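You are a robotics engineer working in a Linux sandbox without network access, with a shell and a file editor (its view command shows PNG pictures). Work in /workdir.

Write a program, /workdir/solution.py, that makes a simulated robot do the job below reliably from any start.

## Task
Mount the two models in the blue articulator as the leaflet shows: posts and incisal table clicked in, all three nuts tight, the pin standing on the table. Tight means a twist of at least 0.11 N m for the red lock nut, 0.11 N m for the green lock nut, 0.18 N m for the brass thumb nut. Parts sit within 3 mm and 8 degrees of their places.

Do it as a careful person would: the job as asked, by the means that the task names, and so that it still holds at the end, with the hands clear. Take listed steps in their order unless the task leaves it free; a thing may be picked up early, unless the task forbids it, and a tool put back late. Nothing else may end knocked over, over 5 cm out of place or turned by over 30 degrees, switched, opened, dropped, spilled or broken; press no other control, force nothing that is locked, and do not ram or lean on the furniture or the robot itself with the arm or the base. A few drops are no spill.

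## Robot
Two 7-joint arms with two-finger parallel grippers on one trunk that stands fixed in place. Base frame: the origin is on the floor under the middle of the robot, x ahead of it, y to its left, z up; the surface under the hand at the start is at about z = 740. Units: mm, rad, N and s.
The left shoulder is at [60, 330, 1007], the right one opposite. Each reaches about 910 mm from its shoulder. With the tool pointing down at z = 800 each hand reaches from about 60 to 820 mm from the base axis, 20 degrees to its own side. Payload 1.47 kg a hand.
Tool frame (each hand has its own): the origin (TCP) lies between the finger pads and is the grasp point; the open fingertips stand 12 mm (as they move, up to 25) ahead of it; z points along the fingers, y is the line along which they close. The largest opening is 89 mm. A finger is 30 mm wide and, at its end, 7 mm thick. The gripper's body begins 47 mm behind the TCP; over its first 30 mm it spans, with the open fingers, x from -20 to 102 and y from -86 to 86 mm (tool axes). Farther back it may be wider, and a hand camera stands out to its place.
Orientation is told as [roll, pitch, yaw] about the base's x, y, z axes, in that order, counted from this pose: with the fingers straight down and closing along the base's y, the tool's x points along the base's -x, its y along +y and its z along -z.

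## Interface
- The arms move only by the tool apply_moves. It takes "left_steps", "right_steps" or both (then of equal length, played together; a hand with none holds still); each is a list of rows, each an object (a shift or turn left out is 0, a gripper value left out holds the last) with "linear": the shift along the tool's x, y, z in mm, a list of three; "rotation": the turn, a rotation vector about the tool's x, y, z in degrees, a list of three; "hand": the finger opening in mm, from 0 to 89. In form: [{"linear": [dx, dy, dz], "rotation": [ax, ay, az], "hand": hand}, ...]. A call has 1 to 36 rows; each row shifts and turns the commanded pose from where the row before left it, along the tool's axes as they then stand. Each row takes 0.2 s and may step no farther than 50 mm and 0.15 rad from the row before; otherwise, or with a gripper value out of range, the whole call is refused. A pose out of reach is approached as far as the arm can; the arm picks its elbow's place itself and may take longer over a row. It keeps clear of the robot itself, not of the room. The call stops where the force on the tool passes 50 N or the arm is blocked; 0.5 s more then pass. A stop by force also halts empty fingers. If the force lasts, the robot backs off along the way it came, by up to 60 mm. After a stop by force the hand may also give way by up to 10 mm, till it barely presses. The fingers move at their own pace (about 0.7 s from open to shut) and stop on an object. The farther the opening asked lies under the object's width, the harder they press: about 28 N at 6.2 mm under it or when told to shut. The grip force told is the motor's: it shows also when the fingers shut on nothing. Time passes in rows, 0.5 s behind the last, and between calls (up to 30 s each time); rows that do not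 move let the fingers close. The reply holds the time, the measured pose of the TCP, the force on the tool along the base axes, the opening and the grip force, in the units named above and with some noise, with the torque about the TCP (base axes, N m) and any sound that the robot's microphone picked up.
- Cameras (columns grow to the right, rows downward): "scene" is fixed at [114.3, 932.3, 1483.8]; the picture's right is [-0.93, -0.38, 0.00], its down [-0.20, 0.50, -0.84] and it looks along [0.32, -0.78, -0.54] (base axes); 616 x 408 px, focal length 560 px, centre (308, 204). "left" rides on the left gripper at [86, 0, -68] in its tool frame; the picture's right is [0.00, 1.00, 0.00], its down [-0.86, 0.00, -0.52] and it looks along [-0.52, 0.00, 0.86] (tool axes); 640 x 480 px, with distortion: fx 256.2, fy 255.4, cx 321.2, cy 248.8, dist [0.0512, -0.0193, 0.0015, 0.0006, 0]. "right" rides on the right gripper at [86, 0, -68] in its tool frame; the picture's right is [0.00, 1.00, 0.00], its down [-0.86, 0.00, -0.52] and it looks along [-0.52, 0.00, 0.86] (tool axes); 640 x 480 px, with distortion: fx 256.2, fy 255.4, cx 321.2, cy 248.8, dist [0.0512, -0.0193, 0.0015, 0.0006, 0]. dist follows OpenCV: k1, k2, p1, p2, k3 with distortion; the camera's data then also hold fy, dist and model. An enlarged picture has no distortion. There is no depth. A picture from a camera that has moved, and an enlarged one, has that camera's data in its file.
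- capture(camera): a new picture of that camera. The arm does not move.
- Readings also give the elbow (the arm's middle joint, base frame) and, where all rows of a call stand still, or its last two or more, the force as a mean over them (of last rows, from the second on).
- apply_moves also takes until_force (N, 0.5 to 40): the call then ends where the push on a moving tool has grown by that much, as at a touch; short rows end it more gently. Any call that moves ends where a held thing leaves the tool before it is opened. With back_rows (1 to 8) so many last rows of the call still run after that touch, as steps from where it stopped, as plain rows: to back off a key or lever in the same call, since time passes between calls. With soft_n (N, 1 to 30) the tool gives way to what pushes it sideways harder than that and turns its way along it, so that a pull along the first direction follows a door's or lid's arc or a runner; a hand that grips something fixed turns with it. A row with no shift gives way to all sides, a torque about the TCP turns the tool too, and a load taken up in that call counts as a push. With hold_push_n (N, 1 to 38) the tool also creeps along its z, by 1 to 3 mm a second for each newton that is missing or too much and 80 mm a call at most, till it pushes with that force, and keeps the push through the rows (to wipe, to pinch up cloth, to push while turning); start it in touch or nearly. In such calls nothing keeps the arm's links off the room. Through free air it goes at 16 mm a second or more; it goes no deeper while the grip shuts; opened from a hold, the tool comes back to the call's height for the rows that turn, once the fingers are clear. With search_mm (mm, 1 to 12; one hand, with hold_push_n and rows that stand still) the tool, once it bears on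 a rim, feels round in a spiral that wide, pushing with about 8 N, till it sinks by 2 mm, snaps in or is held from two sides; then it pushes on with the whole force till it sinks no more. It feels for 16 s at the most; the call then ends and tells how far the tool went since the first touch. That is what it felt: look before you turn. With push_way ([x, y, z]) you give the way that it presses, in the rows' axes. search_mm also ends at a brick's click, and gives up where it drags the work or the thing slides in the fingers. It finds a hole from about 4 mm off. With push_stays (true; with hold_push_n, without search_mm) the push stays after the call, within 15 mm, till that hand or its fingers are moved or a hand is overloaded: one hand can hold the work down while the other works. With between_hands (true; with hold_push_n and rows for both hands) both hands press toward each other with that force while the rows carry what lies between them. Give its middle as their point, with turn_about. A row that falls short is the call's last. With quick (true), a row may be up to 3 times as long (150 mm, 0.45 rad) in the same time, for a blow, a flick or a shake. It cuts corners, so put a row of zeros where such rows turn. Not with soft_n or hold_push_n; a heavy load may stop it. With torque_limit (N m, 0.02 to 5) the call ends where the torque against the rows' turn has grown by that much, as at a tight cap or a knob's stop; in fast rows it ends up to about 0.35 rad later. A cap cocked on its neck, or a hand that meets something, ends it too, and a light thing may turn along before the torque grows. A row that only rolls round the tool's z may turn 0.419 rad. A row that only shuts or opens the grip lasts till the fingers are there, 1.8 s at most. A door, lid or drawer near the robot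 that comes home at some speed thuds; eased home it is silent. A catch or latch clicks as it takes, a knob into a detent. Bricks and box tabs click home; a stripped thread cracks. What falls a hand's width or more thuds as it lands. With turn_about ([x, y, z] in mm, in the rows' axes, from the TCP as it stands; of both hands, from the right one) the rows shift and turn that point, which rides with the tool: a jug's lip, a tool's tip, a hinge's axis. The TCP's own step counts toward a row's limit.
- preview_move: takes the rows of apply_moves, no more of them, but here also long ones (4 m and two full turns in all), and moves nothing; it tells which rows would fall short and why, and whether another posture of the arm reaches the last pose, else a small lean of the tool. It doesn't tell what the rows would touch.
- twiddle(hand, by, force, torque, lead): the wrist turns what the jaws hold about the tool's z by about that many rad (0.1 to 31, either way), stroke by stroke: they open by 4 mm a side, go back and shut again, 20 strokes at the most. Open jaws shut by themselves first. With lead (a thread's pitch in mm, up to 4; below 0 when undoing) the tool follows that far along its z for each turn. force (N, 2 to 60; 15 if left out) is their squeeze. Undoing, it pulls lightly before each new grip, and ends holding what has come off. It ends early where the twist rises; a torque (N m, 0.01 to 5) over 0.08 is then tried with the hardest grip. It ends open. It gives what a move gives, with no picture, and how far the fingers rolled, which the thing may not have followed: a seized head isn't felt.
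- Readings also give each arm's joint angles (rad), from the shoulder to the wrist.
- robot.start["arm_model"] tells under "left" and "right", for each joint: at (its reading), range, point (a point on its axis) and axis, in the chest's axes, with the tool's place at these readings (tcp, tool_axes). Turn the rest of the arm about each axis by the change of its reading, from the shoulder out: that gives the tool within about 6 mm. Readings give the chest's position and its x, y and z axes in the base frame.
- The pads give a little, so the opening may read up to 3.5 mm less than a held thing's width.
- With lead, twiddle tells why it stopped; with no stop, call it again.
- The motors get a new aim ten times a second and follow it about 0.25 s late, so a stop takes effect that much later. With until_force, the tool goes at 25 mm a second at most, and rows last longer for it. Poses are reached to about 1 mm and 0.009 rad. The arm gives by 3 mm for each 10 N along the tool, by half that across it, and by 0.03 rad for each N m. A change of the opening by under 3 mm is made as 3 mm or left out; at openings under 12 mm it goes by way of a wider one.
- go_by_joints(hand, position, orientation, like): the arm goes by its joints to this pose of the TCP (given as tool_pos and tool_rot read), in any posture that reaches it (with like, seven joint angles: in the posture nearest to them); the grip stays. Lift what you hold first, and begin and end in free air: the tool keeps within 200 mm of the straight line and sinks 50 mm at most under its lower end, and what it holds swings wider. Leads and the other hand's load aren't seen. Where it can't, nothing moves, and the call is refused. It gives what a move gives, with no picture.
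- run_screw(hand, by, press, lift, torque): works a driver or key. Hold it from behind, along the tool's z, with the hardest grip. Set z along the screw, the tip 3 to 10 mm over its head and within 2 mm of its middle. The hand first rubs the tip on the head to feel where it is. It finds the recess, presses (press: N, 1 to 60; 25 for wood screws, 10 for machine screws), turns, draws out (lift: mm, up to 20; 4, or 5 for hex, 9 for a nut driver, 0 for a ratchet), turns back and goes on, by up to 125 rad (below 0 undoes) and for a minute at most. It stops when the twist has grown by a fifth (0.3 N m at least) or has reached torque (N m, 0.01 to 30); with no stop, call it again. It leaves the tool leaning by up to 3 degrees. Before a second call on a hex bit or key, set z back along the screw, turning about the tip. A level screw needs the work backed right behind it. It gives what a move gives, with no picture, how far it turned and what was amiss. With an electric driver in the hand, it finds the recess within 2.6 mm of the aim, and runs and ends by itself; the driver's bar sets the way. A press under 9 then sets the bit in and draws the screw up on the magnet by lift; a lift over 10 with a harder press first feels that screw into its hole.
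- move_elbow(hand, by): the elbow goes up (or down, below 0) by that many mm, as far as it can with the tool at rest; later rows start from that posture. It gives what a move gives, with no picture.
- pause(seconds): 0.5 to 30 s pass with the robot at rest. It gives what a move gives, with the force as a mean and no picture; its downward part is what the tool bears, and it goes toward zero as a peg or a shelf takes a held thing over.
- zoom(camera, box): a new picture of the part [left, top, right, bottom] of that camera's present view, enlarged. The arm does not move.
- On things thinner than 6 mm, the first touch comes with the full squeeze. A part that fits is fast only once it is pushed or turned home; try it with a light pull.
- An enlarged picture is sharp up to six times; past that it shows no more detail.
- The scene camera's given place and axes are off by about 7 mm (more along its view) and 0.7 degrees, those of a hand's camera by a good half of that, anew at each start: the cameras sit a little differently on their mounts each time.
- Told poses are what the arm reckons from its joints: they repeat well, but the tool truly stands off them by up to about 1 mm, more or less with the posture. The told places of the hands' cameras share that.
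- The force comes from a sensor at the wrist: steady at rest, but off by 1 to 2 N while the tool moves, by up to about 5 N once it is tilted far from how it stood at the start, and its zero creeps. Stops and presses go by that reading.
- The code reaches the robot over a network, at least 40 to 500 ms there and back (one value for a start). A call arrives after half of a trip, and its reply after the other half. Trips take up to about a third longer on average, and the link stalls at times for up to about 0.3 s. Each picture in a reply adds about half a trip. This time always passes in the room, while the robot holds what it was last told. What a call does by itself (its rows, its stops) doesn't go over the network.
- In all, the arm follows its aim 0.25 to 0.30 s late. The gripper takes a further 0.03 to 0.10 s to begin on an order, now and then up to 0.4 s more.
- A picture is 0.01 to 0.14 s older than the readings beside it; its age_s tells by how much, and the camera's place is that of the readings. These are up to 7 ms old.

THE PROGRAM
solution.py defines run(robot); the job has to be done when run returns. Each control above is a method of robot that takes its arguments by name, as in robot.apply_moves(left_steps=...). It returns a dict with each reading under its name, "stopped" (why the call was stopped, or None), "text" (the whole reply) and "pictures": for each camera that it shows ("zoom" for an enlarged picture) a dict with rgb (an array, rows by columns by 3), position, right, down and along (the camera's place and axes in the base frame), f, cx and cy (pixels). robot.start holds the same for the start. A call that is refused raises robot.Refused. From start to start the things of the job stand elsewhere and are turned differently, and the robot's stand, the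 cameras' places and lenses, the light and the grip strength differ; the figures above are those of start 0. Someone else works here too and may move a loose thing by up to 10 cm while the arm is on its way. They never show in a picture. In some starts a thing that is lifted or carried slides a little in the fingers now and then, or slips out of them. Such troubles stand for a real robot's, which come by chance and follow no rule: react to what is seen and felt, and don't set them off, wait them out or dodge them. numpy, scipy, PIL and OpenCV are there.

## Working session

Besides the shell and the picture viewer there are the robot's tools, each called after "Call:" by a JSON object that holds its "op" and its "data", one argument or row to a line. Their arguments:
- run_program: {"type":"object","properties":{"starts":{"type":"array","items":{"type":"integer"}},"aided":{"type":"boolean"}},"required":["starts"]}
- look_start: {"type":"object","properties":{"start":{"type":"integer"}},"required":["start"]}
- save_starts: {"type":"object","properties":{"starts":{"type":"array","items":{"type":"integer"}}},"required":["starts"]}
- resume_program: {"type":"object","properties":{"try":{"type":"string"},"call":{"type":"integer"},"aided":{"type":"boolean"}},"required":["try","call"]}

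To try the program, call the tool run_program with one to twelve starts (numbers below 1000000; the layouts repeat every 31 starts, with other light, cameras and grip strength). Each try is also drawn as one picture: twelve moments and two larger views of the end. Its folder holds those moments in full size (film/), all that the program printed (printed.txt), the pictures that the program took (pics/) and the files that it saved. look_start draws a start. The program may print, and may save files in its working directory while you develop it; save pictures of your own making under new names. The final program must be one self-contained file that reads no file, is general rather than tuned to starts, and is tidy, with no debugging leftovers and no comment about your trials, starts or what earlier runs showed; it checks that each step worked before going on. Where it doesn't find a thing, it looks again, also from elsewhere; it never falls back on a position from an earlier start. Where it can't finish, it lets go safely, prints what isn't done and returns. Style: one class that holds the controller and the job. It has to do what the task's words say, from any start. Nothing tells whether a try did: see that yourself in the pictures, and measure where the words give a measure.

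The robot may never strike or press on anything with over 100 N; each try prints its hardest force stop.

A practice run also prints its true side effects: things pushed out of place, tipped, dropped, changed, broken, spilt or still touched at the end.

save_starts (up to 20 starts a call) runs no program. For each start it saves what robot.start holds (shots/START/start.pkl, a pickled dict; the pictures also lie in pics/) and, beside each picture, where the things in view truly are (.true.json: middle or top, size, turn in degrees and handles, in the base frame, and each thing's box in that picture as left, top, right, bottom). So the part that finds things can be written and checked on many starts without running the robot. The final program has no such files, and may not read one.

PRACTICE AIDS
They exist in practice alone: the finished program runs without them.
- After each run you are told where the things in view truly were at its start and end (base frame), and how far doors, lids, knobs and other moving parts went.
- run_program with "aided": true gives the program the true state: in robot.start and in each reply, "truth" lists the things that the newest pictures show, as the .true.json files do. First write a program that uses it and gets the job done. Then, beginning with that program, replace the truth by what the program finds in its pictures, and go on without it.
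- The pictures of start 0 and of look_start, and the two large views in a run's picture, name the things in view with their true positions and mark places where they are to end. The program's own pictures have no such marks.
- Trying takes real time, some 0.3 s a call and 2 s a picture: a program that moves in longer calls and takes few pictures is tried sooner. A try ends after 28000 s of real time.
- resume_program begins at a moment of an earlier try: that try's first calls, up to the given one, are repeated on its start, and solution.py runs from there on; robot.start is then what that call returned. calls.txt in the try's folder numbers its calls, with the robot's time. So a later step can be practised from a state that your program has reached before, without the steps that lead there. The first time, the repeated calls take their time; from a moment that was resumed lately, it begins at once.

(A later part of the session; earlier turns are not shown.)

```bash
cd /workdir && ls -la . src dev && cat build.sh && wc -l src/*.py dev/*.py
```

```text
.:
total 92
drwxr-xr-x  9 agent agent  4096 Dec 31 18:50 .
drwxr-xr-x 22 root  root   4096 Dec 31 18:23 ..
drwxr-xr-x  2 agent agent  4096 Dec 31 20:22 __pycache__
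-rwxr-xr-x  1 agent agent   268 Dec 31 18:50 build.sh
drwxr-xr-x  2 agent agent  4096 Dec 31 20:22 dev
drwxr-xr-x  2 agent agent  4096 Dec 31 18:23 pics
drwxr-xr-x 31 agent agent  4096 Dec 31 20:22 runs
drwxr-xr-x 18 agent agent  4096 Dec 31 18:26 shots
-rw-r--r--  1 agent agent 44947 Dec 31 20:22 solution.py
drwxr-xr-x  2 agent agent  4096 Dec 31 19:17 src
drwxr-xr-x  3 agent agent  4096 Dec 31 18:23 start0
-rw-r--r--  1 agent agent   588 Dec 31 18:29 tools_layout.py

dev:
total 100
drwxr-xr-x 2 agent agent 4096 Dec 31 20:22 .
drwxr-xr-x 9 agent agent 4096 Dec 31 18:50 ..
-rw-r--r-- 1 agent agent 1959 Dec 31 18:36 cal0.py
-rw-r--r-- 1 agent agent 2908 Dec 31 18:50 e1.py
-rw-r--r-- 1 agent agent  712 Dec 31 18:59 e2.py
-rw-r--r-- 1 agent agent 3297 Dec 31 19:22 e3.py
-rw-r--r-- 1 agent agent 2775 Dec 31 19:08 e4.py
-rw-r--r-- 1 agent agent 3838 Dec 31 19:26 e5.py
-rw-r--r-- 1 agent agent 4414 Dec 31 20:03 e6.py
-rw-r--r-- 1 agent agent  436 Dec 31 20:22 e7.py
-rw-r--r-- 1 agent agent 6825 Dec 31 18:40 geo.py
-rw-r--r-- 1 agent agent 3174 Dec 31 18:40 joint.py
-rw-r--r-- 1 agent agent 2046 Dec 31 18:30 lib0.py
-rw-r--r-- 1 agent agent 1748 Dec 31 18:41 m_frame.py
-rw-r--r-- 1 agent agent 2428 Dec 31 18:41 m_parts.py
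-rw-r--r-- 1 agent agent 3336 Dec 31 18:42 m_parts2.py
-rw-r--r-- 1 agent agent 1733 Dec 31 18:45 m_parts3.py
-rw-r--r-- 1 agent agent  606 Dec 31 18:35 mont.py
-rw-r--r-- 1 agent agent  457 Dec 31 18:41 mount0.pkl
-rw-r--r-- 1 agent agent  999 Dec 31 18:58 pics.py
-rw-r--r-- 1 agent agent 1029 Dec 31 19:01 reach1.py
-rw-r--r-- 1 agent agent 1181 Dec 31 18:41 rect.py
-rw-r--r-- 1 agent agent 3053 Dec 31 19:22 x.py

src:
total 64
drwxr-xr-x 2 agent agent  4096 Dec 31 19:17 .
drwxr-xr-x 9 agent agent  4096 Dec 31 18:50 ..
-rw-r--r-- 1 agent agent 14159 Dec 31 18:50 a_geo.py
-rw-r--r-- 1 agent agent  8374 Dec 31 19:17 b_parts.py
-rw-r--r-- 1 agent agent 16736 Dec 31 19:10 c_job.py
-rw-r--r-- 1 agent agent  5242 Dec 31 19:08 d_dev.py
#!/bin/bash
# usage: build.sh [experiment.py]
cd /workdir
if [ -n "$1" ]; then cat src/a_geo.py src/b_parts.py src/c_*.py src/d_dev.py "$1" > solution.py; else cat src/a_geo.py src/b_parts.py src/c_*.py src/e_run.py > solution.py; fi
python3 -m py_compile solution.py
  312 src/a_geo.py
  157 src/b_parts.py
  304 src/c_job.py
   61 src/d_dev.py
   40 dev/cal0.py
   43 dev/e1.py
   14 dev/e2.py
   59 dev/e3.py
   50 dev/e4.py
   70 dev/e5.py
   75 dev/e6.py
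    9 dev/e7.py
  120 dev/geo.py
   48 dev/joint.py
   42 dev/lib0.py
   25 dev/m_frame.py
   21 dev/m_parts.py
   45 dev/m_parts2.py
   29 dev/m_parts3.py
   12 dev/mont.py
   18 dev/pics.py
   20 dev/reach1.py
   21 dev/rect.py
   54 dev/x.py
 1649 total
```

```bash
cd /workdir && cat src/a_geo.py
```

```text
"""Mounts the two dental models in the blue articulator, step by step as its leaflet shows.

Parts are found by colour in pictures from the hand cameras and measured by fitting edge models
to enlarged pictures. Poses are 4 x 4 matrices; units are mm, rad and N.
"""
from functools import cache
from types import SimpleNamespace

import cv2
import numpy as np
from scipy import ndimage
from scipy.interpolate import CubicSpline
from scipy.spatial import cKDTree
from scipy.spatial.transform import Rotation

DEG = np.pi / 180
TABLE = 740.0
VOXEL = 0.5


# ---------------------------------------------------------------- poses

def pose(shift=(0, 0, 0), turn=(0, 0, 0)):
    T = np.eye(4)
    T[:3, :3] = Rotation.from_rotvec(turn).as_matrix()
    T[:3, 3] = shift
    return T


def flat(x=0.0, y=0.0, z=0.0, yaw=0.0):
    return pose((x, y, z), (0, 0, yaw))


def inv(T):
    return np.linalg.inv(T)


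def apply(T, points):
    return np.asarray(points, float) @ T[:3, :3].T + T[:3, 3]


def unit(v):
    return v / np.maximum(np.linalg.norm(v, axis=-1, keepdims=True), 1e-9)


def turn_of(T):
    return Rotation.from_matrix(T[:3, :3]).as_rotvec()


def yaw_of(T):
    return np.arctan2(-T[0, 1], T[1, 1])


def lean_of(T):
    return np.arccos(np.clip(T[2, 2], -1, 1))


def wrap(angle, period=2 * np.pi):
    return (angle + period / 2) % period - period / 2


def raised(T, height):
    return pose((0, 0, height)) @ T


def about(T, point, turn):
    """T turned about a point, both given in the base frame."""
    return pose(point, turn) @ pose(-np.asarray(point)) @ T


def gap(A, B):
    """Distance and angle between two poses."""
    return np.linalg.norm(A[:3, 3] - B[:3, 3]), np.linalg.norm(turn_of(inv(A) @ B))


def between(A, B, step=40.0, turn=0.13):
    """Evenly spaced poses on the straight way from A to B, without A."""
    distance, angle = gap(A, B)
    count = int(np.ceil(max(distance / step, angle / turn, 1e-3)))
    shift, twist = B[:3, 3] - A[:3, 3], turn_of(inv(A) @ B)
    return [pose(shift * k / count) @ A @ pose(turn=twist * k / count) for k in range(1, count + 1)]


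# ---------------------------------------------------------------- edge models

def circle(radius, x=0.0, y=0.0, corners=40):
    a = np.arange(corners) * 2 * np.pi / corners
    return np.c_[x + radius * np.cos(a), y + radius * np.sin(a)]


def rounded(corners, radii):
    corners, out = np.array(corners, float), []
    for a, b, c, r in zip(np.roll(corners, 1, 0), corners, np.roll(corners, -1, 0),
                          np.broadcast_to(radii, len(corners))):
        if r <= 0:
            out.append(b)
            continue
        u, v = unit(a - b), unit(c - b)
        half = np.arccos(u @ v) / 2
        middle, arc = b + unit(u + v) * r / np.sin(half), np.pi - 2 * half
        first, last = b + u * r / np.tan(half) - middle, b + v * r / np.tan(half) - middle
        out += [middle + (first * np.sin((1 - t) * arc) + last * np.sin(t * arc)) / np.sin(arc)
                for t in np.linspace(0, 1, 5 if arc > 0.7 else 2)]
    return np.array(out)


def box(width, depth, x=0.0, y=0.0, radius=0.0):
    return rounded(np.array([[1, -1], [1, 1], [-1, 1], [-1, -1]]) * [width / 2, depth / 2] + [x, y], radius)


def mirrored(half, radii):
    return rounded(np.r_[half, np.array(half)[::-1] * [-1, 1]], radii + radii[::-1])


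def solid(low, z0, z1, high=None, cut=False, show='tbs', at=np.eye(4), weight=1.0):
    """A prism or frustum, or a hole if cut. show picks its edges: top, bottom and sides."""
    return SimpleNamespace(low=low, high=low if high is None else high, z0=z0, z1=z1, cut=cut,
                           show=show, at=at, weight=weight)


def solid_edges(s, spacing=1.3):
    """Points along a solid's edges, each with its tangent and the normals of its two faces."""
    n = len(s.low)
    low, high = np.c_[s.low, np.full(n, s.z0)], np.c_[s.high, np.full(n, s.z1)]
    low_next, high_next, up = np.roll(low, -1, 0), np.roll(high, -1, 0), np.tile([0, 0, 1.0], (n, 1))
    side = unit(np.cross(low_next - low, high - low)) * (-1 if s.cut else 1)
    before, always = np.roll(side, 1, 0), np.ones(n, bool)
    kinds = {'t': (high, high_next, side, up, side + up, always),
             'b': (low, low_next, side, side, side + up, always),
             's': (low, high, side, before, side + before, (side * before).sum(1) < 0.6)}
    a, b, face1, face2, out, sharp = (np.concatenate(c) for c in zip(*(kinds[k] for k in s.show)))
    length = np.linalg.norm(b - a, axis=1)
    counts = np.maximum(1, np.round(length / spacing)).astype(int)
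    i = np.repeat(np.arange(len(a)), counts)
    t = np.concatenate([(np.arange(k) + 0.5) / k for k in counts])[:, None]
    R = s.at[:3, :3].T
    return (apply(s.at, a[i] * (1 - t) + b[i] * t), unit(b - a)[i] @ R, face1[i] @ R, face2[i] @ R,
            unit(out)[i] @ R, sharp[i], s.weight * np.minimum(length / counts / spacing, 1)[i])


def model(*solids):
    """Edge points to fit, voxels to tell what is hidden, and a point cloud to keep clear of."""
    m = SimpleNamespace()
    m.points, m.tangent, m.face1, m.face2, m.out, m.sharp, m.weight = (
        np.concatenate(c) for c in zip(*(solid_edges(s) for s in solids if s.show)))
    m.corners = np.concatenate([apply(s.at, np.c_[ring, np.full(len(ring), z)]) for s in solids
                                if not s.cut for ring, z in ((s.low, s.z0), (s.high, s.z1))])
    m.low, m.high = m.corners.min(0), m.corners.max(0)
    m.middle = (m.low + m.high) / 2
    m.voxels = np.zeros(np.ceil((m.high - m.low) / VOXEL).astype(int), bool)
    for s in solids:
        origin = np.r_[s.low, s.high].min(0)
        size = np.ceil((np.r_[s.low, s.high].max(0) - origin) * 4).astype(int) + 1
        for z in np.arange(s.z0 + 0.15, s.z1, 0.4):
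            ring = s.low + (s.high - s.low) * (z - s.z0) / (s.z1 - s.z0)
            mask = np.zeros(size[::-1], np.uint8)
            cv2.fillPoly(mask, [np.round((ring - origin) * 4).astype(np.int32)], 1)
            if not s.cut:
                mask = cv2.erode(mask, np.ones((3, 3), np.uint8), borderValue=0)
            xy = np.argwhere(mask.T) / 4 + origin
            cells = np.floor((apply(s.at, np.c_[xy, np.full(len(xy), z)]) - m.low) / VOXEL).astype(int)
            cells = cells[((cells >= 0) & (cells < m.voxels.shape)).all(1)]
            m.voxels[tuple(cells.T)] = not s.cut
    skin = np.argwhere(m.voxels & ~ndimage.binary_erosion(m.voxels))
    m.cloud = m.low + (skin[np.unique(skin // 9, axis=0, return_index=True)[1]] + 0.5) * VOXEL
    return m


def blocked(m, points, eye):
    """Which of the points the model hides from the eye, all in the model's own frame."""
    ray = unit(eye - points)
    ray[np.abs(ray) < 1e-6] = 1e-6
    a, b = (m.low - points) / ray, (m.high - points) / ray
    enter = np.maximum(np.minimum(a, b).max(1), 0)
    leave = np.minimum(np.maximum(a, b).min(1), np.linalg.norm(eye - points, axis=1))
    hidden, k = np.zeros(len(points), bool), np.flatnonzero(leave > enter)
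    if len(k):
        inside = (leave - enter)[k, None]
        t = enter[k, None] + inside * np.linspace(0, 1, int(inside.max() / 0.9) + 2)
        cells = ((points[k, None] + t[..., None] * ray[k, None] - m.low) / VOXEL).astype(int)
        cells = np.clip(cells, 0, np.array(m.voxels.shape) - 1)
        hidden[k] = m.voxels[cells[..., 0], cells[..., 1], cells[..., 2]].any(1)
    return hidden


def visible(shot, m, T, others=(), every=1):
    """Indices of the edge points that the shot shows; others are the (model, pose) pairs in the way."""
    eye = apply(inv(T), shot.camera[:3, 3])
    ray = unit(eye - m.points)
    facing1, facing2 = (ray * m.face1).sum(1), (ray * m.face2).sum(1)
    shown = np.where(m.sharp, np.maximum(facing1, facing2) > 0.05, facing1 * facing2 < 0)
    k = np.flatnonzero(shown & (np.abs((ray * m.tangent).sum(1)) < 0.95))[::every]
    k = k[~blocked(m, m.points[k] + 0.7 * m.out[k], eye)]
    for other, at in others:
        k = k[~blocked(other, apply(inv(at) @ T, m.points[k] + 0.7 * m.out[k]), apply(inv(at), shot.camera[:3, 3]))]
    return k


# ---------------------------------------------------------------- fitting models to pictures

def project(shot, points, camera=None):
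    """Pixels and depths of points in an undistorted picture."""
    d = apply(inv(shot.camera if camera is None else camera), points)
    depth = np.maximum(d[..., 2], 1.0)
    return shot.f * d[..., :2] / depth[..., None] + [shot.cx, shot.cy], depth


def sample(image, pixels):
    pixels = pixels.astype(np.float32)
    return cv2.remap(image, pixels[..., 0], pixels[..., 1], cv2.INTER_LINEAR, borderMode=cv2.BORDER_REPLICATE)


def find_edges(shot, m, T, reach, others=()):
    """For each edge point in view, the three strongest colour steps across it within reach."""
    k = visible(shot, m, T, others)
    pixels, depth = project(shot, apply(T, m.points[k]))
    inside = (pixels > 4).all(1) & (pixels < np.array(shot.image.shape[1::-1]) - 5).all(1)
    k, pixels, scale = k[inside], pixels[inside], depth[inside] / shot.f
    if len(k) < 12:
        return None
    along = unit(project(shot, apply(T, m.points[k] + 0.2 * m.tangent[k]))[0] - pixels)
    across = along[:, ::-1] * [1, -1]
    length = int(np.ceil(reach / np.median(scale))) + 3
    s = np.arange(-length, length + 1.0)
    line = pixels[:, None] + s[:, None] * across[:, None]
    profile = np.mean([sample(shot.image, line + a * along[:, None]) for a in (-3, -1.5, 0, 1.5, 3)], 0)
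    step = np.linalg.norm(profile[:, 2:] - profile[:, :-2], axis=2)
    step /= np.sqrt(np.linalg.norm(profile.mean(1), axis=1) + 30)[:, None]
    a, b, c = step[:, :-2], step[:, 1:-1], step[:, 2:]
    peak = np.where((b >= a) & (b > c), b, 0)
    row, best = np.arange(len(k))[:, None], np.argsort(-peak, 1)[:, :3]
    fine = np.clip(0.5 * (a - c)[row, best] / np.minimum((a - 2 * b + c)[row, best], -1e-6), -0.5, 0.5)
    g = peak[row, best]
    return SimpleNamespace(points=m.points[k], weight=m.weight[k], across=across, scale=scale,
                           at=(pixels * across).sum(1)[:, None] + s[2:-2][best] + fine,
                           strength=g ** 2 / (g ** 2 + 0.2) * np.sqrt(g / np.maximum(g[:, :1], 1e-6)))


def edge_errors(shot, edges, T, camera=None):
    pixels = project(shot, apply(T, edges.points), camera)[0]
    return ((pixels * edges.across).sum(1)[:, None] - edges.at) * edges.scale[:, None]


def solve(errors, edges, x, spread, tolerance):
    """Robust step on the unknowns x, held to zero by their spread. Also tells the share of edges met."""
    now = errors(x)
    slope = np.stack([(errors(x + 1e-3 * d) - now)[:, 0] / 1e-3 for d in np.diag(spread)], 1)
    strength, weight = np.concatenate([e.strength for e in edges]), np.concatenate([e.weight for e in edges])
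    row, step = np.arange(len(now)), np.zeros(len(x))
    for _ in range(10):
        match = strength / (1 + ((now + (slope @ step)[:, None]) / tolerance) ** 2) ** 2
        best = match.argmax(1)
        w = match[row, best] * weight / 0.4 ** 2
        step = -np.linalg.solve(slope.T @ (slope * w[:, None]) + np.eye(len(x)),
                                slope.T @ (w * now[row, best]) + x / spread)
    return x + step * spread, match[row, best] @ weight / weight.sum()


def refine(shot, m, T, spread, others=(), reach=2.5):
    """Fits the pose near T; spread is the doubt in its shifts and turns. Returns it and its score."""
    def moved(x):
        return T @ pose(m.middle) @ pose(x[:3], x[3:]) @ pose(-m.middle)

    x, score = np.zeros(6), 0.0
    finest = max(0.7, 2.2 * project(shot, apply(T, m.middle))[1] / shot.f)
    for width in np.maximum([reach, 0.6 * reach, 0.4 * reach, 0, 0], finest):
        edges = find_edges(shot, m, moved(x), width, others)
        if edges is None:
            return T, 0.0
        x, score = solve(lambda y: edge_errors(shot, edges, moved(y)), [edges], x, np.array(spread), 0.4 * width)
    return moved(x), score


def edge_maps(shot, shrink):
    """How clearly an edge of each of eight directions passes near each pixel of the shrunk picture."""
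    image = cv2.resize(shot.image, None, fx=shrink, fy=shrink, interpolation=cv2.INTER_AREA)
    dx, dy = cv2.Sobel(image, -1, 1, 0) / 4, cv2.Sobel(image, -1, 0, 1) / 4
    level = np.linalg.norm(cv2.blur(image, (3, 3)), axis=2) + 30
    steps = [np.linalg.norm(dx * np.cos(a) + dy * np.sin(a), axis=2) for a in np.arange(8) * np.pi / 8]
    maps = []
    for k in range(8):
        g = np.maximum(steps[k] - 1.3 * steps[k - 4], 0) ** 2 / level
        g = g / (g + 0.6)
        maps.append(0.5 * (cv2.GaussianBlur(g, (0, 0), 0.8) + cv2.dilate(g, np.ones((3, 3), np.uint8))))
    return np.pad(maps, ((0, 0), (1, 1), (1, 1)))


def search(shot, m, poses, axes, span, step, others=(), keep=3):
    """Slides each pose along two axes over the picture's edges. Returns the best few that differ."""
    shrink = min(1.0, 1.3 * project(shot, apply(poses[0], m.middle))[1] / shot.f / step)
    maps = edge_maps(shot, shrink)
    grid = np.arange(-round(span / step), round(span / step) + 1) * step
    shifts = np.stack(np.meshgrid(grid, grid), -1).reshape(-1, 2) @ np.asarray(axes, float)
    found = []
    for T in poses:
        k = visible(shot, m, T, others, every=1 + len(m.points) // 500)
        if len(k) < 8:
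            continue
        points = apply(T, m.points[k])
        along = project(shot, apply(T, m.points[k] + 0.2 * m.tangent[k]))[0] - project(shot, points)[0]
        direction = np.round(np.arctan2(along[:, 0], -along[:, 1]) * 8 / np.pi).astype(int) % 8
        pixels = ((project(shot, points + shifts[:, None])[0] + 0.5) * shrink + 1).astype(int)
        u, v = np.clip(pixels[..., 0], 0, maps.shape[2] - 1), np.clip(pixels[..., 1], 0, maps.shape[1] - 1)
        scores = maps[direction, v, u] @ m.weight[k] / m.weight[k].sum()
        found.append((scores.max(), pose(shifts[scores.argmax()]) @ T))
    best, size = [], np.linalg.norm(m.high - m.low) / 2
    for _, T in sorted(found, key=lambda f: -f[0]):
        if len(best) < keep and all(np.dot(gap(T, B), [1, size]) > 4 * step for B in best):
            best.append(T)
    return best
```

```bash
cd /workdir && cat src/b_parts.py
```

```text
# ---------------------------------------------------------------- the parts
# Each part's origin lies under its axis or key, y points to the articulator's back, z up.

def frame_model():
    solids = [solid(mirrored([(17.2, -78.7), (35.4, -21.9), (60.8, 35.1), (60.8, 65.75)], [5.9] * 4), 0, 12, show='ts'),
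              solid(box(11.9, 11.9, 0, -62), 12, 18, box(9.8, 9.8, 0, -62))]
    for side in (-1, 1):
        solids += [solid(box(22.8, 22.8, 46 * side, 50, 2.9), 12, 20.9),
                   solid(box(14.7, 14.7, 46 * side, 50), 4, 20.9, cut=True, show='t'),
                   solid(circle(2.75, 19 * side, 0, 16), 12, 15, show='sb'),
                   solid(circle(2.75, 19 * side, 0, 16), 15, 17.1, circle(1.45, 19 * side, 0, 16), show='t')]
    return model(*solids)


def key(z):
    return solid(box(23.8, 9.8), z, z + 4.4, box(20.9, 6.9), weight=1.5)


def cast_outline():
    half = [(13.7, -24.7), (24.5, -13.3), (30.8, 2.3), (30.8, 25.7)]
    return rounded([(0, -28.0)] + half + [(-x, y) for x, y in half[::-1]], [6, 6, 6, 6, 2, 2, 6, 6, 6])


def teeth(z0, z1, show):
    row = [(2.6, -20.5, 4.2, 5.3, 5), (7.4, -18.9, 4.6, 5.1, 25), (12.1, -15.3, 5.5, 6.0, 45),
           (16.4, -11.1, 5.8, 6.7, 55), (19.3, -5.4, 5.6, 7.1, 68), (21.9, 2.7, 8.7, 9.1, 78),
           (23.4, 11.8, 7.6, 8.9, 85)]
    return [solid(box(w, d, radius=0.42 * min(w, d)), z0, z1, show=show, weight=0.3,
                  at=flat(side * x, y, 0, side * turn * DEG)) for x, y, w, d, turn in row for side in (-1, 1)]


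def arch_band(half_width):
    half = np.array([(8.4, -18.6), (15.45, -12.3), (20.65, -2), (23.2, 10), (24, 20.15)])
    line = np.r_[half[::-1] * [-1, 1], [(0, -20.6)], half]
    s = np.r_[0, np.cumsum(np.linalg.norm(np.diff(line, axis=0), axis=1))]
    curve, t = CubicSpline(s, line), np.linspace(0, s[-1], 45)
    out = half_width * unit(curve(t, 1))[:, ::-1] * [1, -1]
    return np.r_[curve(t) + out, (curve(t) - out)[::-1]]


def arm_model():
    outline = mirrored([(11.5, -72), (16.9, -19.4), (16.9, 18.65), (33.9, 42.85), (33.9, 54.9)], [4, 0, 0, 4, 4])
    axles = [solid(circle(4, corners=24), 33.9, 55.8, show='ts', at=pose((0, 49.8, 4), (0, side * np.pi / 2, 0)),
                   weight=0.5) for side in (-1, 1)]
    return model(solid(outline, 0, 8, show='ts'), solid(box(13, 13), 0, 8, cut=True, show='t'),
                 solid(circle(8, 0, -62, 28), 8, 16.2), solid(circle(4.9, 0, -62, 20), 0, 16.2, cut=True, show='t'),
                 *axles)


def stud(radius, z0, z1, y=0.0):
    return [solid(circle(radius, 0, y, 20), z0, z1 - 1.7, show='bs'),
            solid(circle(radius, 0, y, 20), z1 - 1.7, z1, circle(radius - 1, 0, y, 20), show='t')]


def post_model():
    return model(solid(box(13.7, 13.7), 0, 62.2, show='bs'), solid(box(13.8, 25.7, 0, 3.1), 62.2, 72.5, show='bs'),
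                 solid(box(13.8, 5.2, 0, -7.15), 72.5, 81.8, box(13.8, 4, 0, -7.1)),
                 solid(box(13.8, 11.4, 0, 10.25), 72.5, 81.8, box(13.8, 10, 0, 10.2)), *stud(2.5, 81.8, 94, 10.2))


def nut_model(radius, bore):
    return model(solid(circle(radius), 0, 3, show='bs'), solid(circle(radius - 1.5), 3, 5, show=''),
                 solid(circle(radius - 0.1), 5, 14, show='s'), solid(circle(radius - 0.65), 13, 14.2, show='t'),
                 solid(circle(bore, corners=20), 0, 14.2, cut=True, show='t', weight=2))


def part(shape, fold, seat=None, grips=(90, 270), width=0.0, y=0.0, floor=0.0, depth=0.0):
    """A part looks the same at fold turns (0: any), and belongs at seat in the frame.

    It is gripped at these turns, over this width, at y; the pads cover it from floor to floor + depth.
    """
    return SimpleNamespace(model=shape, fold=fold, seat=seat, grips=np.array(grips) * DEG, width=width, y=y,
                           floor=floor, depth=depth)


def make_parts():
    anyhow, post, lock_nut = range(0, 360, 15), post_model(), nut_model(12.4, 2.86)
    black = model(solid(circle(26), 0, 7.9), key(7.9),
                  *(solid(circle(3.4, x, 0, 20), 0, 7.9, cut=True, show='t', weight=1.5) for x in (-19, 19)))
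    white = model(solid(circle(26), 0, 8), solid(box(12, 12), 8, 14.5, box(10, 10), weight=1.5), *stud(3, 14.5, 30.1))
    record = model(solid(arch_band(8), 0, 8.2), solid(arch_band(4.75), 5.7, 8.2, arch_band(6.25), cut=True, show='tb',
                                                      weight=0.4))
    pin = model(solid(circle(1, corners=20), 0, 5, circle(3, corners=20), show='s'),
                solid(circle(3, corners=20), 5, 72.4, show='s'), solid(circle(6.9, corners=28), 72.4, 85.7))
    return {
        'frame': part(frame_model(), 1),
        'rack': part(model(solid(box(140, 44, radius=4), 0, 24.1, show='ts')), 2),
        'black plate': part(black, 2, flat(z=12), anyhow, 52, 0, 1.5, 6.5),
        'incisal table': part(model(solid(box(27.8, 27.8, radius=3.8), 0, 14.9)), 4, flat(0, -62, 12),
                              (0, 90, 180, 270), 28, 0, 2.5, 12),
        'lower model': part(model(solid(cast_outline(), 0, 11.1), *teeth(11.1, 21.7, 't')), 1, flat(z=20.5),
                            width=61.6, y=11, floor=1.5, depth=9.5),
        'bite record': part(record, 1, flat(z=40.3), width=63.5, y=11, floor=1.3, depth=7),
        'upper model': part(model(solid(cast_outline(), 12.5, 23.2), key(23.2), *teeth(0, 12.5, '')), 1,
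                            flat(z=45.7), width=61.6, y=11, floor=12, depth=11),
        'white plate': part(white, 4, flat(z=69.1), anyhow, 52, 0, 1.5, 6.5),
        'green post': part(post, 1, flat(46, 50, 4), width=13.8, y=1, floor=47, depth=30),
        'red post': part(post, 1, flat(-46, 50, 4), width=13.8, y=1, floor=47, depth=30),
        'upper arm': part(arm_model(), 1, flat(z=76.5), width=33.8, y=3, floor=1.3, depth=6.7),
        'green nut': part(lock_nut, 0, flat(46, 60.2, 85.8), anyhow, 25, 0, 4, 10),
        'red nut': part(lock_nut, 0, flat(-46, 60.2, 85.8), anyhow, 25, 0, 4, 10),
        'brass nut': part(nut_model(13.9, 3.37), 0, flat(z=84.5), anyhow, 28, 0, 4, 10),
        'pin': part(pin, 0, flat(0, -62, 27), anyhow, 13.8, 0, 71.5, 14),
    }


# ---------------------------------------------------------------- the hands

SIDE = {'left': 1, 'right': -1}
DOWN = np.diag([-1.0, 1, -1, 1])
MOUNT = np.array([[0, -0.8563, -0.5165, 86], [1, 0, 0, 0], [0, -0.5165, 0.8563, -68], [0, 0, 0, 1.0]])


def tool_pose(position, yaw, tilt=0.0):
    """Fingers down, then tilted toward the camera's side; at yaw 0 that side faces the robot."""
    return flat(*position, yaw) @ pose(turn=(0, tilt, 0)) @ DOWN


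def fingertip(opening):
    """How far the fingertips stand ahead of the TCP; they swing on 55 mm links."""
    return np.sqrt(55 ** 2 - (opening / 2 - 9) ** 2) - 30


def hand_boxes(opening):
    """Fingers, knuckles, body, camera and wrist, as low and high corners for the tool's half with y > 0."""
    tip, y = fingertip(opening), opening / 2
    return np.array([[(-15, y, tip - 19), (15, y + 7, tip)],
                     [(-16, y, tip - 42), (16, y + 13, tip - 19)],
                     [(-18, y, tip - 55), (18, y + 25, tip - 42)],
                     [(-20, 0, -110), (20, y + 42, tip - 55)],
                     [(55, 0, -125), (110, 25, -47)],
                     [(-48, 0, -300), (48, 55, -77)]])


@cache
def finger_model(opening):
    return model(*(solid(box(high[0] - low[0], high[1] - low[1] + 1, 0, side * (low[1] + high[1]) / 2),
                         low[2], high[2] + 0.5) for low, high in hand_boxes(opening)[:3] for side in (-1, 1)))


def hand_clearance(T, opening, cloud):
    local = apply(inv(T), cloud[(np.abs(cloud[:, :2] - T[:2, 3]) < 190).all(1)])
    local[:, 1] = np.abs(local[:, 1])
    low, high = hand_boxes(opening).transpose(1, 0, 2)[:, :, None]
    outside = np.maximum(np.maximum(low - local, local - high), 0)
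    return np.sqrt((outside ** 2).sum(2).min(initial=1e4))


def grasp(p, turn, tilt):
    """The tool's pose in a part's frame, with the fingers' lowest corner at the part's floor."""
    aside = min(10.0, 30 * tilt) if p.depth < 13 else 0.0
    anchor = (-aside, 0, fingertip(p.width) - p.depth / 2)
    T = tool_pose((0, p.y, p.floor + p.depth / 2), turn, tilt) @ pose(-np.array(anchor))
    lowest = apply(T, [(x, 0, fingertip(p.width) - 3) for x in (-12, 12)])[:, 2].min() - 3
    return raised(T, p.floor - lowest) if p.depth < 13 else T
```

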